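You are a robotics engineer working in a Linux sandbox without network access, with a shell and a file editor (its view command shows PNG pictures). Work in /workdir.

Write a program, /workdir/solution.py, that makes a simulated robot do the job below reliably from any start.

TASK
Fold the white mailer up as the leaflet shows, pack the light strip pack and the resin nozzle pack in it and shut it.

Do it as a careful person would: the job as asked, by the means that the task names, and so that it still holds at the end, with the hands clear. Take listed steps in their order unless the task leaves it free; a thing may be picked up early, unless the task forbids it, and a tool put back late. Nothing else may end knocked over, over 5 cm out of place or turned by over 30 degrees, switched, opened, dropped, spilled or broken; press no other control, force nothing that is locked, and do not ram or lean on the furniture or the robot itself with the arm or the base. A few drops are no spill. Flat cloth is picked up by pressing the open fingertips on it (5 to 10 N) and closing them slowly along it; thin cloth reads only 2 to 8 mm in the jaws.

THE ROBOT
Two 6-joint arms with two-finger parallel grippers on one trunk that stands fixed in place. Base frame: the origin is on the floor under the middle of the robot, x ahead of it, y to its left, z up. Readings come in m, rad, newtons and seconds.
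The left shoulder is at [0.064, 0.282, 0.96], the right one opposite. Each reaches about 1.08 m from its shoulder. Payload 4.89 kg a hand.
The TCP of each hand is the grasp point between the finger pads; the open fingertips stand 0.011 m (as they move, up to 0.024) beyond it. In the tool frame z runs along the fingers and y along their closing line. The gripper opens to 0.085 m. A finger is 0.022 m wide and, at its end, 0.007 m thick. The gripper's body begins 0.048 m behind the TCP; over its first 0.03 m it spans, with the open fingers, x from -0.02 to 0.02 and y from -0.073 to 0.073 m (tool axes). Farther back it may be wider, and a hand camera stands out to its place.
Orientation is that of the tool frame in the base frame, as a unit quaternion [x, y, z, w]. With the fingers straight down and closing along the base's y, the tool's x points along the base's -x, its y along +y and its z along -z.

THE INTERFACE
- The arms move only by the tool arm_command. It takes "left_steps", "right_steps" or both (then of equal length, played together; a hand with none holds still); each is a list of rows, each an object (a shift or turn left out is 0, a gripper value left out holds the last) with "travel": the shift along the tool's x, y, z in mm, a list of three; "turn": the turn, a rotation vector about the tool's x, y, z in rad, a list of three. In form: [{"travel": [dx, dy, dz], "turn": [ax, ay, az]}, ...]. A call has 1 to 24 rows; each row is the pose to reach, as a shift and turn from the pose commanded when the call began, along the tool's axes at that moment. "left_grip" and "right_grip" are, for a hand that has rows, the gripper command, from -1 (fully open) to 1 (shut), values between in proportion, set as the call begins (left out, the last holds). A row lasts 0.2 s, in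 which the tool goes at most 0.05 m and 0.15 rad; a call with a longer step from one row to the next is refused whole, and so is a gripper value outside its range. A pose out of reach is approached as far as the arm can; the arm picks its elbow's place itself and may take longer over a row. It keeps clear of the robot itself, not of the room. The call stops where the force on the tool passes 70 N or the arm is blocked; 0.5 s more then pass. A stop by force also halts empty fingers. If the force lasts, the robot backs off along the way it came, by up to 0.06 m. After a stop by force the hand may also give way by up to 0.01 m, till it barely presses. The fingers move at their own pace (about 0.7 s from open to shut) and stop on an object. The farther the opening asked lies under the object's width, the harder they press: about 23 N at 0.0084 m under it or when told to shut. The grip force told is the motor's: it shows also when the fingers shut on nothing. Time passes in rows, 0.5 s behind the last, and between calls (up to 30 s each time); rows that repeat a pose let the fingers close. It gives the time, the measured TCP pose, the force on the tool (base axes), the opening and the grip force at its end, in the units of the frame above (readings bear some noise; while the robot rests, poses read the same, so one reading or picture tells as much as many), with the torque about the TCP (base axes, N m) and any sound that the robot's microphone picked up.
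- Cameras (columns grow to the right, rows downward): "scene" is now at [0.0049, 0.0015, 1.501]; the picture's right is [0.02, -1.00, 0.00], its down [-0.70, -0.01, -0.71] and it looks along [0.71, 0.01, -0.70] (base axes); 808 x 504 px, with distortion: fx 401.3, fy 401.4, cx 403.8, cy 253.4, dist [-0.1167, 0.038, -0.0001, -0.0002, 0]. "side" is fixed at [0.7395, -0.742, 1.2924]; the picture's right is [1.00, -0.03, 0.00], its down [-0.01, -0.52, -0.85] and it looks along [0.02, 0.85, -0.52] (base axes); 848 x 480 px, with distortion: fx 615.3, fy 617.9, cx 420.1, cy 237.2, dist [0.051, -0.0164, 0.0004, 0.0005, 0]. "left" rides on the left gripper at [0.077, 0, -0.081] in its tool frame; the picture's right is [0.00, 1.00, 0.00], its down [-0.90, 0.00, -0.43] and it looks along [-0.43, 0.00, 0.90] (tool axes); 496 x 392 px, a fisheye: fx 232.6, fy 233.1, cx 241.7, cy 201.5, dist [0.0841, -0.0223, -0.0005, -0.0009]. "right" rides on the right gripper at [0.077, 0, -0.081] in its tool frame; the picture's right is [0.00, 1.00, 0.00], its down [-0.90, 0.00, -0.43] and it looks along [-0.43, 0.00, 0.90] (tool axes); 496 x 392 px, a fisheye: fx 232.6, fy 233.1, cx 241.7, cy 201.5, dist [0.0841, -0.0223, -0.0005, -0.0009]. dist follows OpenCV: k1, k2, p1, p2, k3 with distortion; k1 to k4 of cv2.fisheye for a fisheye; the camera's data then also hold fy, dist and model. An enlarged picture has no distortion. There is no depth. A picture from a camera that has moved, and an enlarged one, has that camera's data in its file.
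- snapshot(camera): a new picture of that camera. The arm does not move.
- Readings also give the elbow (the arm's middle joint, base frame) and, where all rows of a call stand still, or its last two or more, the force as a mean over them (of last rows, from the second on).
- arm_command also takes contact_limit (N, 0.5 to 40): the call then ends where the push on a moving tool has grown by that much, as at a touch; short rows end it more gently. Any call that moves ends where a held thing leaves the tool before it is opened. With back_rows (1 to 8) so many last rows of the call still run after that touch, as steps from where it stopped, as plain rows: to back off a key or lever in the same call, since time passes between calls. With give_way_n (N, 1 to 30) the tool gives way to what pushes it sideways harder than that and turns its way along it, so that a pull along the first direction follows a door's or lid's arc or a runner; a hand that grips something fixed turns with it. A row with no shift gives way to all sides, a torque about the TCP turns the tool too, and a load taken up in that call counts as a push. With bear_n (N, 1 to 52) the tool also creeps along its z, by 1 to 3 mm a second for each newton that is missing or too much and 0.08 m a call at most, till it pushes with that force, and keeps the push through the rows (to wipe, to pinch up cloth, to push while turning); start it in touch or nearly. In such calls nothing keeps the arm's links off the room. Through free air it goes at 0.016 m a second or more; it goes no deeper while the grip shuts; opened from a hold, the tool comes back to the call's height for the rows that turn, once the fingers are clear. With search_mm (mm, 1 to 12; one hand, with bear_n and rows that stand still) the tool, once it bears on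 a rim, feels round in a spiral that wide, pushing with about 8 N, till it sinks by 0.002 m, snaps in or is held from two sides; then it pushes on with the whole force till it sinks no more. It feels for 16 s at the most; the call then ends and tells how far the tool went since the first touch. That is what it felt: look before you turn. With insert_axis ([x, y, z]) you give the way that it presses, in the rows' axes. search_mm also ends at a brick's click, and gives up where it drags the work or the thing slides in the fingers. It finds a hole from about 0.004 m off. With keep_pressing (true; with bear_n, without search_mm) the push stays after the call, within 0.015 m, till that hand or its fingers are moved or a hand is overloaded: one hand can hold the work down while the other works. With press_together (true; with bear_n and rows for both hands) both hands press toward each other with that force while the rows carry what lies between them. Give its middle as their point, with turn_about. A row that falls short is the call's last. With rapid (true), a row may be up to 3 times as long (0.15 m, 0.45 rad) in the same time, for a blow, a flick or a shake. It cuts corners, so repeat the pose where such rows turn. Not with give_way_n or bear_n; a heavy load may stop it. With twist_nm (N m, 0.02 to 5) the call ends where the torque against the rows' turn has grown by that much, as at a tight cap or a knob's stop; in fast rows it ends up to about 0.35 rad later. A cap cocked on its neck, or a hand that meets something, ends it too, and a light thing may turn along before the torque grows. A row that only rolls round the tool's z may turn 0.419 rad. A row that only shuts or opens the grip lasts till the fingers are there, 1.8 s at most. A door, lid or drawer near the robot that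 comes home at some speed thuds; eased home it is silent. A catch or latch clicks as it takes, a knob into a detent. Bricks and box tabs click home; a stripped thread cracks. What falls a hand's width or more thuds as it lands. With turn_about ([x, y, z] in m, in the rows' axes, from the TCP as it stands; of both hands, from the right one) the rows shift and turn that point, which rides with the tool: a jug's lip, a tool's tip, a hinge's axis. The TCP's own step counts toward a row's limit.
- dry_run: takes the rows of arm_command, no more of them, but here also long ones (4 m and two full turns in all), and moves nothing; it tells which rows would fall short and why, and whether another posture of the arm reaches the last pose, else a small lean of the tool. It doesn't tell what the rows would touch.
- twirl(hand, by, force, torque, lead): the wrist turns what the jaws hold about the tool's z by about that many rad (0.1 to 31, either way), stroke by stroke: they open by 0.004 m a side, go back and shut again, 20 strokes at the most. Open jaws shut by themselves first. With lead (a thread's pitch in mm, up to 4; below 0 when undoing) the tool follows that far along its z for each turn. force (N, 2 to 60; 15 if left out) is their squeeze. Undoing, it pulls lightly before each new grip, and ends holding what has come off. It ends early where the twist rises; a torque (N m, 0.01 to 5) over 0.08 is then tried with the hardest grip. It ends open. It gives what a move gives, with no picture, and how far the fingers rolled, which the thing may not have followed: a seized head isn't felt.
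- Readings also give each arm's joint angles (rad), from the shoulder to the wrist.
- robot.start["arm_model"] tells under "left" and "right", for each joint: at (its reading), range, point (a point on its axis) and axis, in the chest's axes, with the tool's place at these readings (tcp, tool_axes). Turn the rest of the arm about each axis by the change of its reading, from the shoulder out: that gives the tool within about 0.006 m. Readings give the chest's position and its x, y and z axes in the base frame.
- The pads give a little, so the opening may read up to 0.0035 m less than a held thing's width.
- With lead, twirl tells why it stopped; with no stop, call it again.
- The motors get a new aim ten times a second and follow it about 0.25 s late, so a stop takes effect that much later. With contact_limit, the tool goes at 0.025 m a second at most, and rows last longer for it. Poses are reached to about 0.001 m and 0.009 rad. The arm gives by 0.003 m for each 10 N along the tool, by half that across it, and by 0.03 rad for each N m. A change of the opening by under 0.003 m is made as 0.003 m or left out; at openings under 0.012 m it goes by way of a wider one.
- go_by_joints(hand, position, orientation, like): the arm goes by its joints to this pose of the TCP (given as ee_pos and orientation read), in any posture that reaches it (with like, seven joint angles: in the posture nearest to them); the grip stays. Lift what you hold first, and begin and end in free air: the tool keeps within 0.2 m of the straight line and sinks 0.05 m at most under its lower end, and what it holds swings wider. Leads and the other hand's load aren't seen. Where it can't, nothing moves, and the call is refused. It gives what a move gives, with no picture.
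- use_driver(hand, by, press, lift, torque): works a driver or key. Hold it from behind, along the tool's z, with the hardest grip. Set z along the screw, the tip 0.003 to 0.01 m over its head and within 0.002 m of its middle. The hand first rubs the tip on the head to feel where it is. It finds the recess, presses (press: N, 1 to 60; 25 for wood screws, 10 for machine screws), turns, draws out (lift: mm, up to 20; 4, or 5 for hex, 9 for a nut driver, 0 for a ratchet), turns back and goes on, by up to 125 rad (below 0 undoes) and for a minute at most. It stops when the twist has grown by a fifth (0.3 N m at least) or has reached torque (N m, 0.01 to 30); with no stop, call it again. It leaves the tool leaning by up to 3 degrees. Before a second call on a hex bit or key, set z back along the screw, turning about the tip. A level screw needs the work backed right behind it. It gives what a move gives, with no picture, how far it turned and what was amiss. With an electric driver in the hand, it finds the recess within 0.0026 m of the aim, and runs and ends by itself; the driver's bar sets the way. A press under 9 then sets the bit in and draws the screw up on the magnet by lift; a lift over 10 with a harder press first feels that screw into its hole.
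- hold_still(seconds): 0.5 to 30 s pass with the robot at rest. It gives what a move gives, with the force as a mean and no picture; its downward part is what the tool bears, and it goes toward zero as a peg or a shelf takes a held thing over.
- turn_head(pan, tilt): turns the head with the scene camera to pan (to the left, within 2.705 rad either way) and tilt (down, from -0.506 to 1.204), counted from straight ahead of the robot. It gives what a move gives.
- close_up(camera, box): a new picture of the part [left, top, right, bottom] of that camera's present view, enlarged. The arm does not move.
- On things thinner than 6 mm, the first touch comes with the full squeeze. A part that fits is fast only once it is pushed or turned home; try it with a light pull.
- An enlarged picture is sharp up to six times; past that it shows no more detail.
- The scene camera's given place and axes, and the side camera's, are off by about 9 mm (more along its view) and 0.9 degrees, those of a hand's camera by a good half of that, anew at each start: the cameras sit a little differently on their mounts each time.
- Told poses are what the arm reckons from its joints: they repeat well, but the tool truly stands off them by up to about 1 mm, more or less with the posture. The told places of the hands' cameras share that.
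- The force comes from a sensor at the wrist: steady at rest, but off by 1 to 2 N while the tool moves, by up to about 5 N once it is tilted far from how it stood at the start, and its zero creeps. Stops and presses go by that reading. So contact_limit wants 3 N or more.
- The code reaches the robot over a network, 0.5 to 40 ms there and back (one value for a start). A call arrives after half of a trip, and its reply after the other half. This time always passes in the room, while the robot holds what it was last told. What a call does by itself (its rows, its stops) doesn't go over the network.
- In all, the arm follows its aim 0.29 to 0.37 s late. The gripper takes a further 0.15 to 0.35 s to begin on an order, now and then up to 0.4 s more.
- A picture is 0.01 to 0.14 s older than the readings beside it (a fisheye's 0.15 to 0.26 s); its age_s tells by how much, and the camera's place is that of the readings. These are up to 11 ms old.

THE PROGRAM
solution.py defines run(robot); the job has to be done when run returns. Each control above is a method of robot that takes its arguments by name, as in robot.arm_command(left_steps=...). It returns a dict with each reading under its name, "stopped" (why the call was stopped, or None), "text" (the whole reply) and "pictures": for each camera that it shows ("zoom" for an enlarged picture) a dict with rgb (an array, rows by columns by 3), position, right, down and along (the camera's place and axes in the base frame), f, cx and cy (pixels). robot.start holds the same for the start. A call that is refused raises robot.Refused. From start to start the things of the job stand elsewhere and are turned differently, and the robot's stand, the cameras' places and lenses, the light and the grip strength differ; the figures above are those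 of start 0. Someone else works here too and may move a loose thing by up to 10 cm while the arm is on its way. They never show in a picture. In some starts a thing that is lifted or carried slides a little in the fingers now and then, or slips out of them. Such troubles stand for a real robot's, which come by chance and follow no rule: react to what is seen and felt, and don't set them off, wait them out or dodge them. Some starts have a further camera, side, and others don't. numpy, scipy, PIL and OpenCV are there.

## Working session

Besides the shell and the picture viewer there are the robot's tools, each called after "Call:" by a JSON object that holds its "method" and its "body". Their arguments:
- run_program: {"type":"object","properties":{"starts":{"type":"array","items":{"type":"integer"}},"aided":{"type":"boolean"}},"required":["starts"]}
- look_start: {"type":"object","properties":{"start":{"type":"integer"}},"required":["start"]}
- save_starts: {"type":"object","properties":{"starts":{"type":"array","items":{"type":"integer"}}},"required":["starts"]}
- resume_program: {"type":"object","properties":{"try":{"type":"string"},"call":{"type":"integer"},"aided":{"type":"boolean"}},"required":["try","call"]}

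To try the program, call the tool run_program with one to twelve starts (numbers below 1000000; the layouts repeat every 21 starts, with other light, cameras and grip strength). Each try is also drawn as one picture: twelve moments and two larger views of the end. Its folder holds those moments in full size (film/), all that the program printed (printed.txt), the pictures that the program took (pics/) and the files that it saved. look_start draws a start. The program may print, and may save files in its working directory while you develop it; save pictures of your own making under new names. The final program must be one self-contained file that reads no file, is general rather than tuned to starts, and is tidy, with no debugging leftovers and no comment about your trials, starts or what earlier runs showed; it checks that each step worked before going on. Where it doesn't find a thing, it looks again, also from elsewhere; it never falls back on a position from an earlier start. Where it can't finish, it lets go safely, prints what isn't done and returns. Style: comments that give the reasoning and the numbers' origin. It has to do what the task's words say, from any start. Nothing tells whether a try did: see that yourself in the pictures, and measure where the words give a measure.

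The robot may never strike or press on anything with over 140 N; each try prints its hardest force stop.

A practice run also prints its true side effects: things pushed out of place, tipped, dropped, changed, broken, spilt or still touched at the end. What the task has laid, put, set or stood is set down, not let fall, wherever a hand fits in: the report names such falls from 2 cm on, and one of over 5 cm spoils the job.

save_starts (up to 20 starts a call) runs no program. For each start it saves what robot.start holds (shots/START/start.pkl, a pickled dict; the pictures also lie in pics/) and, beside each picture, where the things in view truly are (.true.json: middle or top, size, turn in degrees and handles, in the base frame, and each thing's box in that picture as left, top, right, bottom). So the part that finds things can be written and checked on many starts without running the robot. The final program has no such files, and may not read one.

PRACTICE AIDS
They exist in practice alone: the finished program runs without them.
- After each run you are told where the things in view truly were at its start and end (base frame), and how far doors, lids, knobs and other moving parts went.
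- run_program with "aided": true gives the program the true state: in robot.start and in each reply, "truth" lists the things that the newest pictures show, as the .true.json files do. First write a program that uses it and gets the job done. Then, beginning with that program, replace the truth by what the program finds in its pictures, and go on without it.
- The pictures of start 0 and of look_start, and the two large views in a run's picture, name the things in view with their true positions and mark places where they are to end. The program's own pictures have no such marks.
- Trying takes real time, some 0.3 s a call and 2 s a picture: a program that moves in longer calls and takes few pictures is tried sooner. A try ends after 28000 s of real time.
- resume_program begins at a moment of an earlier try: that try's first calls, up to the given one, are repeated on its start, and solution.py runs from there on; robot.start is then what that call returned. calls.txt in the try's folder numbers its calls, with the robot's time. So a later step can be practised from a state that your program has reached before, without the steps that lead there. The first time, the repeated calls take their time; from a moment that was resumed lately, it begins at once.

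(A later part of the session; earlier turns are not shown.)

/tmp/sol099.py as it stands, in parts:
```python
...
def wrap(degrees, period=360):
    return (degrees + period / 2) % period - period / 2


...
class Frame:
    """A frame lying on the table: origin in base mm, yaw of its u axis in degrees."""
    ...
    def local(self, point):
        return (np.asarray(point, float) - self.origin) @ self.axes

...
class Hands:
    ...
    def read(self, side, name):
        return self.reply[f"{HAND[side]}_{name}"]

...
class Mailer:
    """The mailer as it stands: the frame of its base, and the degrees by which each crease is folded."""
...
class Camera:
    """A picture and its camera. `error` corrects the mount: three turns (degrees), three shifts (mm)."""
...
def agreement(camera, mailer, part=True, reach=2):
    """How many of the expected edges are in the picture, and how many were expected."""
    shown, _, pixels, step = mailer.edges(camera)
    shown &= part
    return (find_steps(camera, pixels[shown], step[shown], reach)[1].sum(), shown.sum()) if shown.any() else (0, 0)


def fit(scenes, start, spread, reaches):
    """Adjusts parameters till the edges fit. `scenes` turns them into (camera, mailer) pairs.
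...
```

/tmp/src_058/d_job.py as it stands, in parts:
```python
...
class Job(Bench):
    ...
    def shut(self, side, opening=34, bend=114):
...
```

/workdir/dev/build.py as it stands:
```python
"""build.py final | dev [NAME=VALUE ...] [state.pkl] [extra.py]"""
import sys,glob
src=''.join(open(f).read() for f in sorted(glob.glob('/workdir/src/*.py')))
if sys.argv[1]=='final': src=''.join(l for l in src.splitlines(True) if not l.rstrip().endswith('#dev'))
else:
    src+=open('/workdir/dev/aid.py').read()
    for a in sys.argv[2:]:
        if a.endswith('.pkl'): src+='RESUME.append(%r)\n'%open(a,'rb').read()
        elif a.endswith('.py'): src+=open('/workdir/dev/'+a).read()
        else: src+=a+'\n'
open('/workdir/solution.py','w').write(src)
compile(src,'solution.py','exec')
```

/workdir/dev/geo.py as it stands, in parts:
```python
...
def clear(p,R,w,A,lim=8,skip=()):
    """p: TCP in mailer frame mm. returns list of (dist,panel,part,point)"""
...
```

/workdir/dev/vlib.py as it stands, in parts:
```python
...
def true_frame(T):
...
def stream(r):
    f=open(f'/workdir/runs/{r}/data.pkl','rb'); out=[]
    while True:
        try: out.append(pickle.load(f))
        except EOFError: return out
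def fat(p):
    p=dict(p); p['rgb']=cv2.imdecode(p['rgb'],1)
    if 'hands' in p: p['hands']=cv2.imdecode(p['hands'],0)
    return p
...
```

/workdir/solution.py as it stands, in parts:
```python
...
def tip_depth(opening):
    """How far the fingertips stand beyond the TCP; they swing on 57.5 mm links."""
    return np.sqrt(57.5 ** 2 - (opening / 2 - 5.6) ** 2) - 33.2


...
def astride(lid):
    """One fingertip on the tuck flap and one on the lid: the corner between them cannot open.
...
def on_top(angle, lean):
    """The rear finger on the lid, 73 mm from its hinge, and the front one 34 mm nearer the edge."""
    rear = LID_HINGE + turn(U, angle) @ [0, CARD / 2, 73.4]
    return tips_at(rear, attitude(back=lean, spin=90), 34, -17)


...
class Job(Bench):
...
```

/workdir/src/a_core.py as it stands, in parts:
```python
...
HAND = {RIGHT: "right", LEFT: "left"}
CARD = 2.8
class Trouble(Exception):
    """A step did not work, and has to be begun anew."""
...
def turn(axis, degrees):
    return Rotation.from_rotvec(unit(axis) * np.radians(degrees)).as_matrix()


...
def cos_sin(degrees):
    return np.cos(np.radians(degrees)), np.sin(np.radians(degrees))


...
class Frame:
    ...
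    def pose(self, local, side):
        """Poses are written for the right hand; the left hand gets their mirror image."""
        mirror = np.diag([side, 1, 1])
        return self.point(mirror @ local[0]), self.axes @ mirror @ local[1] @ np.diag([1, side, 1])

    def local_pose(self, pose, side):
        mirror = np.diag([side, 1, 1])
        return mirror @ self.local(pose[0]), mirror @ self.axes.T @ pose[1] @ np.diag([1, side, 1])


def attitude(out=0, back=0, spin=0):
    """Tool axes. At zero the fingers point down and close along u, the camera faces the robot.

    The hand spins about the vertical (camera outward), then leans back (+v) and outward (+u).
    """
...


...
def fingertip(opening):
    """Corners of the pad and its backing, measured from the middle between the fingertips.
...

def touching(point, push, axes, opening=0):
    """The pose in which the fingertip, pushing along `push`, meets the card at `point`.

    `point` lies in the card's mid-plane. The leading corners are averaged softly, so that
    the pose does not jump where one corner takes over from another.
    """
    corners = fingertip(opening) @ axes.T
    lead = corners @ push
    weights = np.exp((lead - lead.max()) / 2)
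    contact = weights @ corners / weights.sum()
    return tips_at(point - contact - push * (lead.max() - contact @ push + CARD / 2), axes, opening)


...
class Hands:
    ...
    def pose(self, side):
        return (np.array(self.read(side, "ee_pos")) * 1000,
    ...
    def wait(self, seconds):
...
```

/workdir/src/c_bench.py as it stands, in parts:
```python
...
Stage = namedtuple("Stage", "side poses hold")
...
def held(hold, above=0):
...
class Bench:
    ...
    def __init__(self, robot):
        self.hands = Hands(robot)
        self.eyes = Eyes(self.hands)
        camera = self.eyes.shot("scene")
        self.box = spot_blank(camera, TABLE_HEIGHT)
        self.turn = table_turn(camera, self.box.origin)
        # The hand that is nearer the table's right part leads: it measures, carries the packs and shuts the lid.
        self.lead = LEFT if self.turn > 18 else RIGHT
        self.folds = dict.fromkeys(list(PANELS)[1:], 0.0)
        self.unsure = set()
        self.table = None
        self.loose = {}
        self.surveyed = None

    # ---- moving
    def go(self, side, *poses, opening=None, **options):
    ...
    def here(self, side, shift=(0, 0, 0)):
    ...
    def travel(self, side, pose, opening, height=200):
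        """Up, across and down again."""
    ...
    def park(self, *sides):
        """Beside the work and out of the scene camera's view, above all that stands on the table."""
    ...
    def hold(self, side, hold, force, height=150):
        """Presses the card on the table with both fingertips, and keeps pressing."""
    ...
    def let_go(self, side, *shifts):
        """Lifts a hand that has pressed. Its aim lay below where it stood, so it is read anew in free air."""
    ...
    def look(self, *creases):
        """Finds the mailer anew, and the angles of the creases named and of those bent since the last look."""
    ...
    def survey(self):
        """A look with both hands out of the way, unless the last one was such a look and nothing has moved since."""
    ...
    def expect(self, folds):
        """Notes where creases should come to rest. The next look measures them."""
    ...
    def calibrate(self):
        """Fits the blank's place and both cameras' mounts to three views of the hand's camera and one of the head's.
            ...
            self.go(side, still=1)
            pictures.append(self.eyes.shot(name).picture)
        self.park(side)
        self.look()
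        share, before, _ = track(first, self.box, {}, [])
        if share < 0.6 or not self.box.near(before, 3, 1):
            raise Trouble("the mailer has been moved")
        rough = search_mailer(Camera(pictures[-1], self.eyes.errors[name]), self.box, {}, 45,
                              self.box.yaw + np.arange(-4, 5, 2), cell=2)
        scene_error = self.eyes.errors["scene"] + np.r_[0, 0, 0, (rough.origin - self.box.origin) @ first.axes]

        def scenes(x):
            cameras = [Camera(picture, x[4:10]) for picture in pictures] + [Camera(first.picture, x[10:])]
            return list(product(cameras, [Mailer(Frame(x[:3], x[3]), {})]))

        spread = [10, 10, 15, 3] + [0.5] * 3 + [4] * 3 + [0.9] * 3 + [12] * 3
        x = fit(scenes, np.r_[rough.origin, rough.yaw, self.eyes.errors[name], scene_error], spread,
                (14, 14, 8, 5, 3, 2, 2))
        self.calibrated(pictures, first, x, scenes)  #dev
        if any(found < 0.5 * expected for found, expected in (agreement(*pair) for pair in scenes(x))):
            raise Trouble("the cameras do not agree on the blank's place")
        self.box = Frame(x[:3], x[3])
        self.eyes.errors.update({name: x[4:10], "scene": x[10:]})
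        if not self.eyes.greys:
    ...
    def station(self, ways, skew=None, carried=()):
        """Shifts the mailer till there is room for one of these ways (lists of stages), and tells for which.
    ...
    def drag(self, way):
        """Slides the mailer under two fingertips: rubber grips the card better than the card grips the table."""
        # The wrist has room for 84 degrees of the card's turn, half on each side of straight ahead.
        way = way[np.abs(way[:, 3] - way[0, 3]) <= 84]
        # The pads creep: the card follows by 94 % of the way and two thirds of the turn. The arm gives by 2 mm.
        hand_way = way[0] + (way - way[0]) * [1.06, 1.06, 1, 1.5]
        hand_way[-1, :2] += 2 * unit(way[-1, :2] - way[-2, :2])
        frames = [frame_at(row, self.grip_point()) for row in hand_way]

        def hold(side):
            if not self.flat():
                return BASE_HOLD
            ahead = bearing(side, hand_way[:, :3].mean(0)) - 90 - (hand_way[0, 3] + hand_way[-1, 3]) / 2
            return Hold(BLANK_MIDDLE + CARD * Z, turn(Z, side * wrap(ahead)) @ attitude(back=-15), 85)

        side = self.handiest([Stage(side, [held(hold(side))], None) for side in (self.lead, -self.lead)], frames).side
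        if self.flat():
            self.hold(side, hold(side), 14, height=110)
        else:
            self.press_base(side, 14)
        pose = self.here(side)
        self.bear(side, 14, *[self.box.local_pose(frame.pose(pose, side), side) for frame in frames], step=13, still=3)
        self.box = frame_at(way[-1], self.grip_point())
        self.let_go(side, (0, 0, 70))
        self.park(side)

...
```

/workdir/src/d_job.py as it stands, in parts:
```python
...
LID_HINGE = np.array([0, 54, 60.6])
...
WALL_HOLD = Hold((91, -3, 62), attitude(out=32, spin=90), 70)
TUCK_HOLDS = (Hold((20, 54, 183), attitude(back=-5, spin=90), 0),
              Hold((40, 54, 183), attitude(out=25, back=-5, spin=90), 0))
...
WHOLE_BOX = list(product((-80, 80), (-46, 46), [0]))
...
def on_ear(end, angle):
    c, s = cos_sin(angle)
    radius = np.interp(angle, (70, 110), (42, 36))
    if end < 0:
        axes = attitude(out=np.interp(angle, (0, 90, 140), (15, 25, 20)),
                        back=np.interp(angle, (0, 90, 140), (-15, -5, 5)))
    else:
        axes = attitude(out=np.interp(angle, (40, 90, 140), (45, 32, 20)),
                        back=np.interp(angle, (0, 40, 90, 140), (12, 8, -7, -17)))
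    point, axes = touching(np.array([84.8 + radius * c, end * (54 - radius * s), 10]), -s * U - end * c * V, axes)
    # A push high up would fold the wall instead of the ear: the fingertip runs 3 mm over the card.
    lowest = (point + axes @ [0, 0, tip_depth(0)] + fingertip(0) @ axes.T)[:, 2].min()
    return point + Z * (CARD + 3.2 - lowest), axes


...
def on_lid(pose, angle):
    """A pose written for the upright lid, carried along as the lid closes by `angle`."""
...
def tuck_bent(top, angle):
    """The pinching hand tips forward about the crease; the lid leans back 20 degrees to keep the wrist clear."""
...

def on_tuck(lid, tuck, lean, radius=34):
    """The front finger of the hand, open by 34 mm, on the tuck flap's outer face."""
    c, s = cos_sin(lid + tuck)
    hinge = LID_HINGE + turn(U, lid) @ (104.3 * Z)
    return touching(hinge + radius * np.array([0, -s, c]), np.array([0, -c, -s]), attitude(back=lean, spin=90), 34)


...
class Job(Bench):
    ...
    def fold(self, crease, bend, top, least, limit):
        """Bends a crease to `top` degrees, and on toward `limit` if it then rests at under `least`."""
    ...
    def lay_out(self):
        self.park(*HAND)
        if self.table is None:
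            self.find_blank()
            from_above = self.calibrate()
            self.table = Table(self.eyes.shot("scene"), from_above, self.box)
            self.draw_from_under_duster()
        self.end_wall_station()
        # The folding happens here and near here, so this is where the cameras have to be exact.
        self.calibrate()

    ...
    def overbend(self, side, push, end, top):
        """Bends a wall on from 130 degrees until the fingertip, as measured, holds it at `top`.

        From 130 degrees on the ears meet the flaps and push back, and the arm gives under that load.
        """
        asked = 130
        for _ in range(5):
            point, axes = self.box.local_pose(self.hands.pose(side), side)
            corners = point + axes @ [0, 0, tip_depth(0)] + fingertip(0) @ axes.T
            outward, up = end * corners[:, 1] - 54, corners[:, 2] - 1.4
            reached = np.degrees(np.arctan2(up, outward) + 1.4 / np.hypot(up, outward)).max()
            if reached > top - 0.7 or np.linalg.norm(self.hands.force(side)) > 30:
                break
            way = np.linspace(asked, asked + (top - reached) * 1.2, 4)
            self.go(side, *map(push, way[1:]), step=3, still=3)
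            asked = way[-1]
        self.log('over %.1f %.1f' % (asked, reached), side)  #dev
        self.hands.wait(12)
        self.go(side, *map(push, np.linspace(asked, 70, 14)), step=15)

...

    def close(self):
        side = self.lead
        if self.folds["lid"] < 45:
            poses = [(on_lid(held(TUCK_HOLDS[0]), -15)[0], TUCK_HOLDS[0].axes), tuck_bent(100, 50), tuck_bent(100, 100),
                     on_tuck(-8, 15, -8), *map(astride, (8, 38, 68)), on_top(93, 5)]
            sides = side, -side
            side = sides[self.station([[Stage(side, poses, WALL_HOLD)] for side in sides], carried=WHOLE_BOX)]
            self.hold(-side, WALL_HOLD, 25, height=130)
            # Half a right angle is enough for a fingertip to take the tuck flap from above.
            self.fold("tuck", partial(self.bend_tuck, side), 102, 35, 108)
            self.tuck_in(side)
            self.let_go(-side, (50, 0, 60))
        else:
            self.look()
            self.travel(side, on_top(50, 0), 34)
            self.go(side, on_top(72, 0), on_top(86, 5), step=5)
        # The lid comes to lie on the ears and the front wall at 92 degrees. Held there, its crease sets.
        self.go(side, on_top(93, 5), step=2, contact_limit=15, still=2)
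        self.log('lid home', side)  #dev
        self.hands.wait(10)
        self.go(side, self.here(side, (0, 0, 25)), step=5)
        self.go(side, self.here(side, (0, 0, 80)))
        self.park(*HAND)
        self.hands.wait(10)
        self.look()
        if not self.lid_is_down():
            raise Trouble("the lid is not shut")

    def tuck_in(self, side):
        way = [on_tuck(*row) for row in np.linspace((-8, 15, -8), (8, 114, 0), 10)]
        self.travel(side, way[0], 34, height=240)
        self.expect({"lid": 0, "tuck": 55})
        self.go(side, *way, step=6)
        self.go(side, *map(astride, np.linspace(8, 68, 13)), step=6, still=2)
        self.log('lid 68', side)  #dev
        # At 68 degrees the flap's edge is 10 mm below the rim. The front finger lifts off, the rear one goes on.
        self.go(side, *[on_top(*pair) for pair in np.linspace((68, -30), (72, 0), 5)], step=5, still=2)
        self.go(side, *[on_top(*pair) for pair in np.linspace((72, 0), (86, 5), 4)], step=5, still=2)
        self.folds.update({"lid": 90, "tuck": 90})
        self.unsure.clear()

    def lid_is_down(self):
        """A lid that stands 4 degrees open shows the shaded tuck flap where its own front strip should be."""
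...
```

```bash
cd /workdir && cat > dev/zfix.py <<'EOF'
exec(open('/workdir/dev/vlib.py').read())
import os
for r in sorted(os.listdir('/workdir/runs')):
    if r[:3] not in ('069','075','077','080','085') or not os.path.exists(f'/workdir/runs/{r}/data.pkl'): continue
    cals=[d for k,d in stream(r) if k=='cal']
    if len(cals)<2: continue
    d=cals[-1]; pics=[fat(p) for p in d['pics']]; first=fat(d['first']); x0=d['x']; T=true_frame(d['truth'])
    def scenes(x):
        cameras=[Camera(p,x[4:10]) for p in pics]+[Camera(first,x[10:])]
        return list(product(cameras,[Mailer(Frame(x[:3],x[3]),{})]))
    s=x0.copy(); s[2]=730; s[4:10]=0
    s[13:]+= (np.r_[0,0,730-x0[2]])@Camera(first,x0[10:]).axes
    x=fit(scenes,s,[10,10,.3,3]+[.5]*3+[4]*3+[.9]*3+[12]*3,(14,14,8,5,3,2,2))
    ag=lambda x:np.round([a/max(b,1) for a,b in (agreement(*p) for p in scenes(x))],2)
    print(r, 'free',T.local(x0[:3]).round(1),'%.2f'%wrap(x0[3]-T.yaw),ag(x0),'| fixed',T.local(x[:3]).round(1),'%.2f'%wrap(x[3]-T.yaw),ag(x),x[4:10].round(1))
EOF
python3 dev/zfix.py
```

```text
069_start105 free [-0.2  0.2  0.4] 0.02 [0.98 0.93 0.98 0.99] | fixed [-0.3  0.3  0.1] -0.00 [0.98 0.93 0.98 0.99] [-0.2  0.1  0.  -2.4 -3.6  8.1]
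069_start106 free [0.4 1.1 0.1] 0.25 [0.93 0.91 0.97 0.99] | fixed [0.5 1.1 0. ] 0.32 [0.93 0.91 0.97 0.99] [ 0.2 -0.1  0.3 -3.9  2.4  1.3]
069_start107 free [-0.2  0.1 -0.4] 0.02 [0.92 0.9  0.98 0.99] | fixed [-0.2  0.1 -0.1] 0.00 [0.92 0.9  0.98 0.99] [-0.6  0.2 -0.7  4.3  4.6 -2. ]
069_start108 free [-0.2  0.5 -1.2] 0.11 [0.94 0.9  0.98 0.99] | fixed [ 0.   0.4 -0.1] 0.18 [0.94 0.9  0.98 0.99] [-0.2  0.3 -0.1  2.3  4.6  7.5]
069_start109 free [0.2 1.6 0.7] 0.10 [0.97 0.93 0.99 0.99] | fixed [0.  1.6 0.1] 0.04 [0.97 0.93 0.99 0.99] [ 0.4  0.1 -0.5 -0.4 -1.1  8.6]
069_start115 free [ 0.2  0.5 -0.7] 0.37 [0.94 0.92 0.95 0.99] | fixed [ 0.3  0.5 -0.1] 0.39 [0.94 0.92 0.95 0.99] [ 0.2  0.1 -0.5 -0.2 -0.8 -3.9]
069_start117 free [0.2 0.3 0.1] 0.04 [0.9  0.9  0.97 0.99] | fixed [0.2 0.3 0. ] 0.05 [0.9  0.9  0.97 0.99] [ 0.6  0.1 -0.1  3.2  5.5  0.6]
069_start118 free [ 0.4  1.2 -2.4] 0.04 [0.95 0.91 0.97 0.99] | fixed [ 0.9  0.9 -0.2] 0.12 [0.95 0.91 0.97 0.99] [ 0.4  0.5 -0.3 -2.7  4.7  7. ]
069_start119 free [ 0.1  1.2 -1.5] -0.24 [0.96 0.91 0.98 0.99] | fixed [ 0.5  1.1 -0.2] -0.02 [0.96 0.91 0.98 0.99] [-0.1 -0.1  0.5 -0.2  0.5 -4. ]
069_start120 free [ 0.9 -0.8  1.1] 0.35 [0.95 0.9  0.97 0.99] | fixed [ 0.7 -0.7  0.2] 0.26 [0.95 0.9  0.97 0.99] [ 0.4  0.3 -0.  -5.4 -1.3  4. ]
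075_start0 free [ 2.3 -1.2  2.1] 0.53 [0.91 0.87 0.9  0.99] | fixed [ 1.8 -1.   0.2] 0.44 [0.91 0.87 0.9  0.99] [ 0.4  0.6 -0.1 -3.1  2.8 -9.8]
075_start19 free [0.7 0.  1. ] 0.64 [0.96 0.91 0.96 0.99] | fixed [0.4 0.1 0.1] 0.55 [0.96 0.91 0.96 0.99] [ 0.2  0.3 -0.5  0.4 -7.2 -9.6]
075_start3 free [ 1.7 -0.4  1.2] 0.05 [0.92 0.91 0.94 0.99] | fixed [ 1.4 -0.3  0.2] -0.01 [0.92 0.91 0.94 0.99] [-0.1  0.1 -0.6  4.8  2.8  0.4]
075_start41 free [-0.4  1.4  0. ] -0.11 [0.95 0.88 0.97 0.94] | fixed [-0.5  1.4 -0. ] -0.19 [0.95 0.88 0.97 0.94] [ 0.   0.2  0.1 -1.7  1.9 -4.3]
077_start0 free [ 2.5 -0.8  1. ] 0.66 [0.94 0.87 0.89 0.99] | fixed [ 2.3 -0.7  0.1] 0.64 [0.94 0.87 0.89 0.99] [ 0.4  0.6 -0.1 -3.4  2.8 -9.9]
077_start11 free [0.2 0.2 1.9] -0.16 [0.97 0.91 0.96 0.99] | fixed [-0.2  0.4  0.2] -0.29 [0.98 0.91 0.97 0.99] [-0.5  0.  -0.2 -0.6 -6.8 -3.1]
077_start20 free [-1.2 -0.4  4.3] -0.08 [0.95 0.89 0.98 0.96] | fixed [-0.2  0.2  0.5] 0.23 [0.95 0.89 0.98 0.96] [-0.7 -0.4  0.8 -1.   2.1 11.8]
077_start41 free [-1.   1.1  3.1] -0.62 [0.95 0.88 0.98 0.94] | fixed [-0.4  1.5  0.3] -0.52 [0.95 0.88 0.98 0.94] [ 0.   0.2  0.  -2.   1.8 -4.6]
080_start20 free [-0.6 -0.3  3.8] -0.85 [0.96 0.89 0.98 0.95] | fixed [0.2 0.2 0.5] -0.58 [0.96 0.89 0.98 0.95] [-0.7 -0.4  0.8 -0.9  2.1 11.9]
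080_start41 free [-0.8  1.1  1.5] 0.27 [0.95 0.88 0.97 0.93] | fixed [-0.6  1.3  0.2] 0.29 [0.95 0.88 0.97 0.93] [ 0.   0.3 -0.1 -2.3  2.1 -4.4]
080_start62 free [-1.3  0.1  3.2] 0.34 [0.95 0.88 0.98 0.95] | fixed [-0.6  0.6  0.4] 0.46 [0.95 0.88 0.98 0.95] [-0.1  0.  -0.2 -3.5 -0.5  1.6]
080_start9 free [-1.5  0.6  1.1] -1.84 [0.87 0.83 0.81 0.81] | fixed [-2.2  0.6  0.1] -2.37 [0.88 0.83 0.81 0.81] [ 0.7 -1.6  1.6  7.8  3.3 12.9]
085_start17 free [1.5 0.4 2.3] 0.81 [0.96 0.91 0.96 0.99] | fixed [0.9 0.6 0.3] 0.61 [0.96 0.91 0.96 0.99] [-0.2  1.  -0.4  4.  -3.9 -2.4]
085_start41 free [0.1 0.5 1.1] -0.15 [0.95 0.88 0.97 0.93] | fixed [0.2 0.6 0.1] -0.18 [0.95 0.88 0.97 0.93] [ 0.   0.3  0.  -2.3  1.8 -4.2]
085_start62 free [-1.   0.4  3.7] -0.28 [0.95 0.88 0.98 0.94] | fixed [-0.3  0.9  0.4] -0.17 [0.95 0.88 0.98 0.94] [-0.1  0.  -0.3 -3.4 -0.4  1.7]
```

```bash
cd /workdir && grep -h -E "lid 68|lid home|  lid [0-9]|tuck bent" runs/0[678]*/full.log | tail -70; ls runs/099_start314 runs/099_start314/pics | head -20; cat runs/099_start314/printed.txt
```

```text
  tuck bent: #491 t=917 [ 21  72 160] F [3 1 8] w3 box [0 1 1] 0 t0 tuck=107 lid=-18 back=88
  lid 68: #502 t=952 [ -2 -32  78] F [1 1 1] w36 box [1 1 1] 0 t0 tuck=108 lid=68
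  lid home: #510 t=964 [  0 -37  61] F [1 0 3] w34 box [1 1 1] 0 t0 lid=91 tuck=88
  lid 180.1269 176.05838
  tuck bent: #438 t=860 [ 21  71 160] F [ 0  2 11] w3 box [-1 -1  1] 0 t0 tuck=108 lid=-19 back=89
  lid 68: #449 t=894 [ -1 -32  77] F [-1  2  1] w36 box [-1 -1  1] 0 t0 tuck=110 lid=68
  lid home: #457 t=906 [  0 -36  61] F [1 0 2] w34 box [ 0 -1  1] 0 t0 lid=92 tuck=88 back=91
  lid 199.20023 195.04886
  tuck bent: #436 t=871 [ 21  72 160] F [ 1  3 13] w3 box [1 0 1] -0 t0 tuck=108 lid=-18 back=89
  lid 68: #447 t=904 [  0 -32  78] F [0 0 2] w36 box [1 0 1] -0 t0 tuck=107 lid=68
  lid home: #455 t=916 [  0 -36  61] F [ 0 -1  4] w34 box [1 0 1] -0 t0 lid=92 tuck=88
  lid 219.57364 213.44627
  tuck bent: #434 t=873 [ 21  72 162] F [ 1  1 13] w3 box [ 1 -1  2] -0 t0 tuck=107 lid=-18 back=89
  lid 68: #445 t=909 [  0 -32  77] F [0 1 3] w36 box [1 0 2] -0 t0 tuck=108 lid=70
  lid home: #453 t=921 [  0 -36  62] F [1 0 7] w34 box [ 1 -1  2] -0 t0 lid=92 tuck=88 back=91
  lid 199.96411 195.26416
  tuck bent: #431 t=875 [ 20  71 159] F [ 2 -5  8] w3 box [ 1 -1  0] 0 t0 tuck=108 lid=-18 back=88
  lid 68: #442 t=910 [ -1 -30  77] F [2 0 2] w36 box [ 1 -1  0] 0 t0 tuck=113 lid=68
  lid home: #450 t=923 [  0 -37  60] F [ 0 -1  2] w34 box [ 1 -1  0] 0 t0 lid=91 tuck=88
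  lid 216.51889 211.1965
  tuck bent: #431 t=853 [ 20  71 161] F [ 7  7 14] w3 box [ 1 -1  2] -0 t0 tuck=108 lid=-18 back=89
  lid 68: #442 t=887 [  0 -32  79] F [2 3 2] w36 box [1 0 2] -0 t0 tuck=106 lid=68
  lid home: #450 t=899 [ -1 -36  61] F [1 0 4] w34 box [2 0 2] -0 t0 lid=92 tuck=88 back=91
  lid 179.66412 175.30795
  tuck bent: #491 t=942 [ 20  72 159] F [-2 -1 12] w3 box [0 0 1] 0 t0 tuck=108 lid=-19 back=89
  lid 68: #502 t=974 [  0 -31  78] F [0 0 3] w35 box [0 0 1] 0 t0 tuck=109 lid=68
  lid home: #510 t=986 [  0 -36  60] F [0 0 2] w34 box [0 0 1] 0 t0 lid=92 tuck=88
  lid 195.82423 190.82137
  tuck bent: #458 t=888 [ 21  73 162] F [ 9 -7 11] w3 box [ 0 -1  3] 0 t0 tuck=108 lid=-18 back=89
  lid 68: #469 t=922 [ -1 -30  78] F [ 3 -2  3] w36 box [ 0 -1  3] -1 t0 tuck=114 lid=69
  lid home: #477 t=934 [  0 -35  63] F [0 0 7] w34 box [ 0 -1  3] -1 t0 lid=92 tuck=88
  lid 190.3363 187.18298
  tuck bent: #491 t=946 [ 21  71 161] F [-1  3 12] w3 box [ 0 -1  2] 0 t0 tuck=107 lid=-18 back=89
  lid 68: #502 t=979 [ -1 -31  77] F [-1  2  2] w36 box [ 0 -1  2] 0 t0 tuck=112 lid=69
  lid home: #510 t=990 [  0 -36  62] F [ 1 -1  5] w34 box [ 0 -1  2] 0 t0 lid=92 tuck=88 back=91
  lid 236.94272 231.77048
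  tuck bent: #428 t=830 [ 20  72 159] F [ 2  3 11] w3 box [0 1 0] -1 t0 tuck=108 lid=-20 back=89
  lid 68: #439 t=864 [ -2 -32  76] F [1 1 2] w36 box [0 1 0] -1 t0 tuck=106 lid=69
  lid home: #447 t=876 [  0 -36  61] F [1 0 1] w34 box [1 1 0] -1 t0 lid=91 tuck=89 back=91
  lid 224.55045 219.52693
  tuck bent: #501 t=1026 [ 20  71 159] F [ 0  2 14] w3 box [-1  0  1] -0 t0 tuck=107 lid=-18 back=89
  lid 68: #512 t=1060 [  0 -32  79] F [-2  0  3] w36 box [-1  0  1] -0 t0 tuck=108 lid=67
  lid home: #520 t=1071 [  0 -36  60] F [ 1 -1  2] w34 box [0 0 1] -0 t0 lid=91 tuck=88 back=91
  lid 211.6495 203.95172
  tuck bent: #560 t=1171 [ 21  72 160] F [ 4  2 11] w3 box [-1 -3  3] -0 t0 tuck=109 lid=-20 back=89
  lid 68: #571 t=1206 [ -1 -32  79] F [0 0 3] w36 box [-1 -3  3] -0 t0 tuck=112 lid=68
  lid home: #579 t=1218 [  0 -36  62] F [ 0 -1  4] w34 box [ 0 -2  3] -0 t0 lid=92 tuck=88 back=91
  lid 185.05916 179.5453
  tuck bent: #491 t=1052 [ 20  71 158] F [-4 -1 11] w3 box [-1  1  0] -0 t0 tuck=107 lid=-18 back=88
  lid 68: #502 t=1087 [  0 -30  82] F [-1 -3  4] w36 box [-1  1  0] -0 t0 tuck=109 lid=64
  lid home: #510 t=1099 [  0 -36  61] F [ 0 -1  3] w34 box [0 1 0] -0 t0 lid=90 tuck=89 back=91
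  lid 210.56627 205.0877
  tuck bent: #541 t=1151 [ 21  71 159] F [8 0 9] w3 box [ 1 -1  2] -0 t0 tuck=108 lid=-20 back=89
  lid 68: #552 t=1186 [  0 -29  83] F [ 0 -4  4] w35 box [ 0 -2  2] -0 t0 tuck=116 lid=64
  lid home: #559 t=1197 [  0 -36  62] F [-1 -3  4] w34 box [ 0 -2  2] -0 t0 lid=92 tuck=88 back=90
  lid 203.106 195.85239
  tuck bent: #513 t=1071 [ 20  72 157] F [ 1 -1 10] w3 box [ 0  0 -1] -1 t0 tuck=108 lid=-18 back=88
  lid 68: #524 t=1105 [ -1 -29  81] F [ 1 -3  4] w35 box [ 0  0 -1] -1 t0 tuck=111 lid=64
  lid home: #531 t=1116 [ -1 -36  60] F [ 0 -1  3] w34 box [ 1  0 -1] -1 t0 lid=90 tuck=89
  lid 219.03537 213.3937
  tuck bent: #648 t=1503 [ 20  71 159] F [ 1  0 10] w3 box [ 2  1 -1] 0 t0 tuck=106 lid=-17 back=88
  lid 68: #659 t=1537 [  0 -30  82] F [ 3 -2  3] w35 box [ 3  2 -1] 0 t0 tuck=107 lid=64
  lid home: #667 t=1548 [  0 -36  61] F [1 0 2] w34 box [ 3  2 -1] 0 t0 lid=90 tuck=90
  lid 178.29065 177.02155
  tuck bent: #625 t=1429 [ 20  71 158] F [-1  3  6] w3 box [ 3  0 -2] 0 t0 tuck=107 lid=-18 back=88
  lid 68: #636 t=1462 [  0 -30  83] F [-1 -1  3] w35 box [ 3  1 -2] 0 t0 tuck=109 lid=63
  lid home: #644 t=1474 [  0 -35  60] F [ 1 -1  2] w34 box [ 3  0 -2] -1 t0 lid=90 tuck=89 back=91
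  lid 185.65887 185.59673
runs/099_start314:
calls.txt
film
film.png
pics
printed.txt
solution.py

runs/099_start314/pics:
000_left.json
000_left.png
000_right.json
000_right.png
000_scene.json
000_scene.png
000_side.json
000_side.png
001_scene.json
001_scene.png
004_scene.json
While trying to fold the front and back walls: a hand was stopped (stopped in row 8 (left hand): the force on the tool passed its limit at 70 N (the readings are from after the stop); the commanded pose is now the measured one).
While trying to fold and lock the left wall: the mailer has been moved.
While trying to fold and lock the left wall: a hand was stopped (stopped in row 14 (right hand): the force on the tool passed its limit at 70 N (the readings are from after the stop); the commanded pose is now the measured one).
While trying to fold and lock the left wall: the holding hand found nothing to press on.
While trying to shut the lid: the lid is not shut.
While trying to shut the lid: the lid is not shut.
While trying to shut the lid: the lid is not shut.
While trying to shut the lid: the lid is not shut.
Not done: shut the lid
```

```bash
cd /workdir && cat > /tmp/t.py <<'EOF'
exec(open('/workdir/dev/vlib.py').read())
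for a in (8,38,60,64,68,72,74):
    p,R=astride(a); print(a,p+R@[0,0,tip_depth(34)], p)
for a,l in ((68,-30),(72,0),(86,5),(93,5),(100,5)):
    p,R=on_top(a,l); print(a,l,p+R@[0,0,tip_depth(34)], p)
EOF
python3 /tmp/t.py; grep -l "lid 68" runs/0[678]*/full.log | tail -8; for r in 085_start17 069_start120; do n=$(grep "lid 68" runs/$r/full.log | sed 's/.*#\([0-9]*\).*/\1/'); grep -E "^#($((n-8))|$((n-7))|$((n-6))|$((n-5))|$((n-4))|$((n-3))|$((n-2))|$((n-1))|$((n+1))|$((n+2))|$((n+3))|$((n+4))|$((n+5))|$((n+6))|$((n+7))) " runs/$r/calls.log | cut -c1-220; grep -A14 "def tuck_in" runs/$r/solution.py; done
```

```text
8 [  0.    26.32 146.68] [  0.    26.32 169.84]
38 [  0.    -7.21 119.46] [  0.    -7.21 142.61]
60 [  0.   -24.8   92.24] [  0.   -33.47 113.71]
64 [  0.   -26.81  86.67] [  0.   -36.96 107.48]
68 [  0.   -28.43  80.97] [  0.   -40.01 101.02]
72 [  0.   -29.65  75.17] [  0.   -42.6   94.37]
74 [  0.   -30.11  72.24] [  0.   -43.72  90.97]
68 -30 [ -0.   -28.25  80.89] [ -0.   -39.83 100.95]
72 0 [ -0.   -32.37  84.61] [ -0.   -32.37 107.77]
86 5 [ -0.   -36.06  68.6 ] [ -0.   -34.04  91.67]
93 5 [ -0.   -36.31  59.64] [ -0.   -34.29  82.71]
100 5 [ -0.   -35.46  50.71] [ -0.   -33.44  73.79]
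runs/069_start120/full.log
runs/075_start19/full.log
runs/075_start3/full.log
runs/077_start0/full.log
runs/077_start11/full.log
runs/085_start17/full.log
runs/085_start41/full.log
runs/085_start62/full.log
#516 t=1087.0 [1] n=5 {1: 24} {} e=[[0.1, -1.1, -2.6]] F=[[-0.0, -1.0, 2.0], [-2.0, 2.0, 25.0]] | 
#517 t=1088.5 [1] n=4 {} {} e=[[0.6, 0.8, -3.6]] F=[[0.0, -1.0, 1.0], [-2.0, 2.0, 25.0]] | 
#518 t=1090.0 [1] n=4 {} {} e=[[1.9, 0.6, -3.4]] F=[[-0.0, -1.0, 2.0], [-2.0, 3.0, 24.0]] | 
#520 t=1094.2 [1] n=10 {1: 34} {} e=[[-0.2, 1.5, -5.5]] F=[[-1.0, -1.0, 1.0], [-2.0, 2.0, 23.0]] | 
#521 t=1098.6 [1] n=19 {} {} e=[[-0.0, 0.4, 1.0]] F=[[-1.0, -2.0, 4.0], [-2.0, 2.0, 26.0]] | 
#522 t=1104.0 [1] n=24 {} {} e=[[-1.0, 1.0, 0.5]] F=[[-3.0, -2.0, 4.0], [-2.0, 2.0, 25.0]] | 
#523 t=1105.3 [1] n=3 {} {} e=[[-1.0, 1.2, 0.3]] F=[[-3.0, -1.0, 4.0], [-2.0, 2.0, 25.0]] | 
#525 t=1108.1 [1] n=11 {} {} e=[[0.3, 0.9, 0.6]] F=[[0.0, -1.0, 2.0], [-2.0, 2.0, 25.0]] | 
#526 t=1110.6 [1] n=9 {} {} e=[[0.3, 1.0, 0.2]] F=[[-2.0, -0.0, 3.0], [-2.0, 2.0, 25.0]] | 
#527 t=1111.9 [-1] n=5 {} {} e=[[0.0, 0.0, 0.0]] F=[[-2.0, -1.0, 3.0], [1.0, -1.0, 1.0]] | stopped in row 4 (left hand): the held thing left the tool; the commanded pose is now the measured one
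#528 t=1113.2 [-1] n=3 {} {} e=[[0.1, 0.3, -0.2]] F=[[-1.0, -1.0, 1.0], [1.0, -0.0, 0.0]] | 
#529 t=1114.4 [-1] n=2 {} {} e=[[0.4, -0.3, 0.4]] F=[[-1.0, 0.0, 1.0], [1.0, -1.0, 0.0]] | 
#530 t=1116.4 [1] n=7 {} {'contact_limit': 15} e=[[0.7, 0.8, 0.3]] F=[[-1.0, -1.0, 3.0], [1.0, -1.0, 0.0]] | 
    def tuck_in(self, side):
        way = [on_tuck(*row) for row in np.linspace((-8, 15, -8), (8, 114, 0), 10)]
        self.travel(side, way[0], 34, height=240)
        self.expect({"lid": 0, "tuck": 55})
        self.go(side, *way, step=6)
        self.go(side, *map(astride, np.linspace(8, 68, 13)), step=6, still=2)
        self.log('lid 68', side)  #dev
        # At 68 degrees the flap's edge is 10 mm below the rim. The front finger lifts off, the rear one goes on.
        self.go(side, *[on_top(*pair) for pair in np.linspace((68, -30), (72, 0), 5)], step=5, still=2)
        self.go(side, *[on_top(*pair) for pair in np.linspace((72, 0), (86, 5), 4)], step=5, still=2)
        self.folds.update({"lid": 90, "tuck": 90})
        self.unsure.clear()

    def lid_is_down(self):
        """A lid that stands 4 degrees open shows the shaded tuck flap where its own front strip should be."""
#431 t=846.0 [1] n=5 {1: 24} {} e=[[0.4, -0.4, -1.2]] F=[[1.0, -1.0, -0.0], [-2.0, 3.0, 25.0]] | 
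#432 t=847.4 [1] n=4 {} {} e=[[0.5, 0.2, -6.0]] F=[[1.0, -1.0, -0.0], [-2.0, 2.0, 24.0]] | 
#433 t=849.7 [1] n=4 {} {} e=[[1.5, 1.7, -6.1]] F=[[1.0, -1.0, -1.0], [-3.0, 0.0, 25.0]] | 
#435 t=853.2 [1] n=7 {1: 34} {} e=[[-0.2, 2.2, -7.9]] F=[[0.0, -0.0, -1.0], [-3.0, 3.0, 26.0]] | 
#436 t=857.6 [1] n=19 {} {} e=[[-1.5, 2.0, -3.6]] F=[[-1.0, -1.0, 5.0], [-2.0, 3.0, 25.0]] | 
#437 t=863.1 [1] n=24 {} {} e=[[-2.7, 1.5, -4.4]] F=[[-1.0, -0.0, 3.0], [-3.0, 3.0, 25.0]] | 
#438 t=864.3 [1] n=3 {} {} e=[[-2.8, 1.5, -4.8]] F=[[1.0, -1.0, 2.0], [-3.0, 3.0, 25.0]] | 
#440 t=865.7 [1] n=11 {} {} e=[[0.0, 0.0, 0.0]] F=[[2.0, -0.0, 2.0], [-2.0, 3.0, 25.0]] | stopped in row 5 (right hand): the held thing left the tool; the commanded pose is now the measured one
#441 t=867.7 [1] n=7 {} {} e=[[0.2, 0.1, 0.9]] F=[[1.0, 0.0, 1.0], [-3.0, 3.0, 25.0]] | 
#442 t=870.1 [1] n=9 {} {} e=[[0.3, 0.3, 0.8]] F=[[-0.0, -1.0, 1.0], [-3.0, 3.0, 25.0]] | 
#443 t=871.3 [-1] n=5 {} {} e=[[0.0, 0.0, 0.0]] F=[[-0.0, -2.0, 1.0], [0.0, -1.0, -1.0]] | stopped in row 4 (left hand): the held thing left the tool; the commanded pose is now the measured one
#444 t=872.5 [-1] n=3 {} {} e=[[0.4, -0.1, -0.4]] F=[[0.0, -1.0, -0.0], [0.0, -2.0, -1.0]] | 
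#445 t=874.1 [-1] n=4 {} {} e=[[-0.6, 0.6, 0.3]] F=[[0.0, -1.0, 0.0], [0.0, -2.0, -1.0]] | 
#446 t=876.1 [1] n=7 {} {'contact_limit': 15} e=[[0.4, 0.4, 1.2]] F=[[0.0, -1.0, 1.0], [0.0, -2.0, -0.0]] | 
    def tuck_in(self, opening=34, bend=114):
        """Brings the lid down with the tuck flap held at 114 degrees, so that it passes inside the front wall."""
        def on_tuck(lid, tuck, axes, radius):
            c, s = cos_sin(lid + tuck)
            hinge = on_lid((np.array([0, 54, 164.9]), axes), lid)[0]
            return touching(hinge + radius * np.array([0, -s, c]), np.array([0, -c, -s]), axes, opening)

        def astride(lid, lean):
            """One fingertip on the tuck flap and one on the lid: the corner between them cannot open."""
            axes = attitude(back=lean, spin=90)
            point = on_tuck(lid, bend, axes, 30)[0]
            outside, along_tuck = turn(U, lid) @ V, turn(U, lid + bend) @ Z
            rear = point + axes @ [0, -opening / 2, tip_depth(opening)]
            gap = (rear - LID_HINGE) @ outside - CARD / 2
            return point - along_tuck * gap / (along_tuck @ outside), axes
```

```bash
cd /workdir && cp -r src /tmp/src099 && python3 - <<'EOF'
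import re
def sub(f,a,b):
    s=open(f).read(); assert s.count(a)==1,(f,a,s.count(a)); open(f,'w').write(s.replace(a,b))
C='src/c_bench.py'; D='src/d_job.py'; A='src/a_core.py'
sub(C,"""        self.table = None
        self.loose = {}
""","""        self.table = None
        self.felt_height = None
        self.loose = {}
""")
sub(C,"""                              self.box.yaw + np.arange(-4, 5, 2), cell=2)
        scene_error""","""                              self.box.yaw + np.arange(-4, 5, 2), cell=2)
        # The cameras alone tell the table's height to 4 mm, a touch to 1 mm.
        rough.origin[2], doubt = (self.felt_height, 0.3) if self.felt_height else (rough.origin[2], 15)
        scene_error""")
sub(C,"spread = [10, 10, 15, 3] + [0.5]","spread = [10, 10, doubt, 3] + [0.5]")
sub(C,"""            self.hold(side, hold(side), 14, height=110)
        else:""","""            self.hold(side, hold(side), 14, height=110)
            self.felt_height = fingertip_at(self.hands.pose(side), self.hands.opening(side))[:, 2].min() - CARD
        else:""")
sub(A,'''def touching(point, push''','''def fingertip_at(pose, opening=0):
    """Where those corners are with the hand in this pose."""
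    point, axes = pose
    return point + (fingertip(opening) + tip_depth(opening) * Z) @ axes.T


def touching(point, push''')
sub(D,"""    lowest = (point + axes @ [0, 0, tip_depth(0)] + fingertip(0) @ axes.T)[:, 2].min()
    return point + Z * (CARD + 3.2 - lowest), axes""","""    return point + Z * (CARD + 3.2 - fingertip_at((point, axes))[:, 2].min()), axes""")
sub(D,"""            point, axes = self.box.local_pose(self.hands.pose(side), side)
            corners = point + axes @ [0, 0, tip_depth(0)] + fingertip(0) @ axes.T
""","""            corners = fingertip_at(self.box.local_pose(self.hands.pose(side), side))
""")
sub(D,"""        self.calibrate()

    # ---- picture 2""","""        self.calibrate()
        self.table.origin[2] = self.box.origin[2]

    # ---- picture 2""")
sub(D,'''def on_tuck(lid, tuck, lean, radius=34):
    """The front finger of the hand, open by 34 mm, on the tuck flap's outer face."""
    c, s = cos_sin(lid + tuck)
    hinge = LID_HINGE + turn(U, lid) @ (104.3 * Z)
    return touching(hinge + radius * np.array([0, -s, c]), np.array([0, -c, -s]), attitude(back=lean, spin=90), 34)
''','''def on_tuck(lid, tuck, lean, radius=34, opening=34):
    """The front finger of the open hand on the tuck flap's outer face."""
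    c, s = cos_sin(lid + tuck)
    point = LID_HINGE + turn(U, lid) @ (104.3 * Z) + radius * np.array([0, -s, c])
    return touching(point, np.array([0, -c, -s]), attitude(back=lean, spin=90), opening)
''')
s=open(D).read()
a=s.index("    def close(self):"); b=s.index("    def lid_is_down")
s=s[:a]+'''    def close(self):
        side = self.lead
        self.survey()
        # Inside the front wall, the tuck flap stands at 88 degrees or more and keeps the lid from springing up.
        if self.folds["lid"] < 78 and self.folds["tuck"] < 80:
            poses = [(on_lid(held(TUCK_HOLDS[0]), -15)[0], TUCK_HOLDS[0].axes), tuck_bent(100, 50), tuck_bent(100, 100),
                     on_tuck(-8, 15, -8), *map(astride, (8, 38, 71)), on_top(93, 5)]
            sides = side, -side
            side = sides[self.station([[Stage(side, poses, WALL_HOLD)] for side in sides], carried=WHOLE_BOX)]
            self.hold(-side, WALL_HOLD, 25, height=130)
            # Half a right angle is enough for a fingertip to take the tuck flap from above.
            self.fold("tuck", partial(self.bend_tuck, side), 102, 35, 108)
            self.tuck_in(side)
            self.let_go(-side, (50, 0, 60))
        else:
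            self.travel(side, on_top(50, 0), 34)
            self.go(side, on_top(72, 0), on_top(86, 5), step=5)
        # The lid comes to lie on the ears and the front wall at 92 degrees. Held there, its crease sets.
        self.go(side, on_top(98, 5), step=2, contact_limit=7, still=2)
        self.log('lid home', side)  #dev
        self.hands.wait(10)
        self.go(side, self.here(side, (0, 0, 25)), step=5)
        self.go(side, self.here(side, (0, 0, 80)))
        self.park(*HAND)
        self.hands.wait(10)
        self.look()
        if not self.lid_is_down():
            self.expect({"lid": 70, "tuck": 70})
            raise Trouble("the lid is not shut")

    def tuck_in(self, side):
        # A lid that has been down before rests half shut. Opened wider, the rear finger keeps off it, and the
        # front one lifts it to 50 degrees as it swings the flap in over the rim.
        first, lean, opening = (self.folds["lid"], -25, 60) if self.folds["lid"] > 15 else (-8, -8, 34)
        last = min(first + 16, 50)
        way = [on_tuck(*row, opening=opening)
               for row in np.linspace((first, 15, lean), (last, 114, min(0, 38 - last)), 10)]
        self.travel(side, way[0], opening, height=240)
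        self.expect({"lid": max(first, 0), "tuck": 55})
        self.go(side, *way, step=6)
        self.log('tuck in', side)  #dev
        self.go(side, *map(astride, np.linspace(last, 71, 13)), opening=34, step=6, still=2)
        self.log('lid 68', side)  #dev
        # The flap's edge is now 12 mm below the rim. The front finger lifts off, the rear one goes on.
        self.go(side, *[on_top(*pair) for pair in np.linspace((71, -33), (76, 0), 5)], step=5, still=2)
        self.go(side, *[on_top(*pair) for pair in np.linspace((76, 0), (86, 5), 4)], step=5, still=2)
        self.folds.update({"lid": 90, "tuck": 90})
        self.unsure.clear()

'''+s[b:]
open(D,'w').write(s)
EOF
ls runs/085_start17/state* runs/085_start62/state*; grep "^==" runs/085_start17/full.log | tail -3;  grep "^==" runs/085_start62/full.log | tail -3; cat dev/lg.sh; cat dev/xg5.py | head -30; sed -n 1,30p dev/dry.py
```

```text
runs/085_start17/state_1.pkl
runs/085_start17/state_151.pkl
runs/085_start17/state_171.pkl
runs/085_start17/state_190.pkl
runs/085_start17/state_210.pkl
runs/085_start17/state_229.pkl
runs/085_start17/state_297.pkl
runs/085_start17/state_363.pkl
runs/085_start17/state_421.pkl
runs/085_start17/state_458.pkl
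runs/085_start17/state_476.pkl
runs/085_start17/state_496.pkl
runs/085_start17/state_94.pkl
runs/085_start62/state_1.pkl
runs/085_start62/state_109.pkl
runs/085_start62/state_167.pkl
runs/085_start62/state_198.pkl
runs/085_start62/state_230.pkl
runs/085_start62/state_261.pkl
runs/085_start62/state_289.pkl
runs/085_start62/state_378.pkl
runs/085_start62/state_449.pkl
runs/085_start62/state_494.pkl
runs/085_start62/state_533.pkl
runs/085_start62/state_563.pkl
runs/085_start62/state_596.pkl
== fold the lid's right wing #458 t=923 real 1460 
== fold the lid's left wing #476 t=976 real 1579 
== shut the lid #496 t=1033 real 1716 
== fold the lid's right wing #533 t=1170 real 1854 
== fold the lid's left wing #563 t=1261 real 2034 
== shut the lid #596 t=1358 real 2235 
#!/bin/bash
# short log: drops uneventful looks
for r in "$@"; do echo "##### $r"; python3 - "$r" <<'PY'
import sys,re
for l in open(f'/workdir/runs/{sys.argv[1]}/full.log'):
    l=l.rstrip()
    if l.startswith('  felt'): continue
    m=re.match(r'  look #\d+ ([\d.]+) moved \[ *(-?\d+) +(-?\d+)\] (-?[\d.]+) \| box \[ *(-?\d+) +(-?\d+) +(-?\d+)\] (-?\d+) t(\d+) (.*)\| ?(.*)',l)
    if m:
        g=m.groups()
        if float(g[0])>=0.8 and max(abs(int(g[i])) for i in (1,2,4,5))<3 and abs(float(g[3]))<1 and abs(int(g[7]))<2 and not g[9].strip(): continue
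    print(re.sub(r' +',' ',l).replace('| box','|')[:200])
PY
done

def run(robot):
    P = Proxy(robot); job = Job.__new__(Job); H = job.hands = Hands(P); side = job.lead = RIGHT
    job.box = Frame([651, -3, 730], -89); job.eyes = Eyes(H)
    low = job.here(side)
    for k in range(10):
        job.grip_lightly('pack')
        job.carry(job.here(side, (0, 0, 24)), step=8)
        job.carry(job.here(side, (0, -150, 0)), job.here(side, (0, -150, 50)), job.here(side))
        P.snapshot(camera='right'); t = t_thing(P.T, 'resin nozzle pack'); note('   ', t and (t['centre'], t['tilt'], t['yaw']))
        job.go(side, low, step=4); H.carrying = False
        job.go(side, opening=66, still=4)
    print(open('full.log').read())
"""dry.py layout... : plays the whole job on the stand-in"""
exec(open('/workdir/dev/fake.py').read())
import time
def play(n, verbose=True):
    job = Fake(LAYOUTS[n]); t0 = time.time()
    for name, step in job.steps():
        job.step = ''.join(w[0] for w in name.split()[:-2]) + ' ' + ' '.join(name.split()[-2:])
        try: step()
        except Trouble as e: job.ev.append('FAIL %s: %s' % (name, e)); break
        job.ev.append('|')
    if verbose: print(n, job.table.front, job.table.left, ' '.join(job.ev), '%.0fs' % (time.time() - t0))
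    return job
AB = {v: k for k, v in {n: (n if ' ' not in n else n[0].upper() + {'front ear': 'fe', 'back ear': 'be', 'wing': 'wing', 'wall': 'out', 'top': 'top', 'inner': 'in'}[n.split(' ', 1)[1]]) for n in PANELS}.items()}
def grips(job, lim=8):
    """gripper against card, table, packs and the other gripper, in free moves"""
    W = {}; T = job.table
    def put(k, v): W[k] = min(W.get(k, (1e9,)), v)
    for r in job.hands.rec:
        F = geo.frames({k: r[4].get(v, 0) for k, v in AB.items()}); free = re.search('travel|park|let_go|carry|unclamp|feel_to|pack:$|pick|set_down', r[0])
        for s in r[5]:
            X, N = clouds(r, s); L = r[3].local(X); loc = r[3].local_pose(r[1][s], s)[0].round().astype(int).tolist()
            if free and np.abs(L[:, :2]).max(1).min() < 300:
                for n in geo.PAN:
                    if n == 'base' or n[1:] in ('out', 'top', 'in', 'fe', 'be') and 'lock' in r[0] or n[1:] in ('out', 'top', 'in') and r[4][AB[n[0] + 'out']] < 5: continue
                    d = geo.panel_dist(n, F, L); i = d.argmin(); put((r[0], 'card'), (round(d[i]), n, HAND[s][0], str(N[i]), loc))
            P = T.local(X); d = box_dist(P, (T.front, T.right, -40), (T.front + 700, 2000, 0)); d[np.char.startswith(N, 'pad') | np.char.startswith(N, 'back')] += 10
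            i = d.argmin(); put((r[0], 'table'), (round(d[i]), HAND[s][0], str(N[i]), loc))
            if not re.search('pick|carry|set_down|pack:$', r[0]):
                for f in r[6].values():
                    d = box_dist(f.local(X), (-24, -42, 0), (24, 42, 17)); i = d.argmin(); put((r[0], 'pack'), (round(d[i]), HAND[s][0], str(N[i]), loc))
```

```bash
cd /workdir && cat > dev/xh1.py <<'EOF'

_ti = Job.tuck_in
def bad(self, side):
    Job.tuck_in = _ti
    way = [on_tuck(*row) for row in np.linspace((-8, 15, -8), (8, 114, 0), 10)]
    self.travel(side, way[0], 34, height=240)
    self.go(side, *way, step=6)
    self.go(side, *map(astride, np.linspace(8, 60, 13)), step=6, still=2)
    self.log('BAD lid 60', side)
    self.go(side, *[on_top(*pair) for pair in np.linspace((60, -22), (62, 0), 5)], step=5, still=2)
    self.go(side, *[on_top(*pair) for pair in np.linspace((62, 0), (86, 5), 6)], step=5, still=2)
    self.folds.update({"lid": 90, "tuck": 90})
    self.unsure.clear()
Job.tuck_in = bad
MAX_TROUBLES = 6
EOF
python3 dev/build.py dev xh1.py
```

```text
(no output)
```

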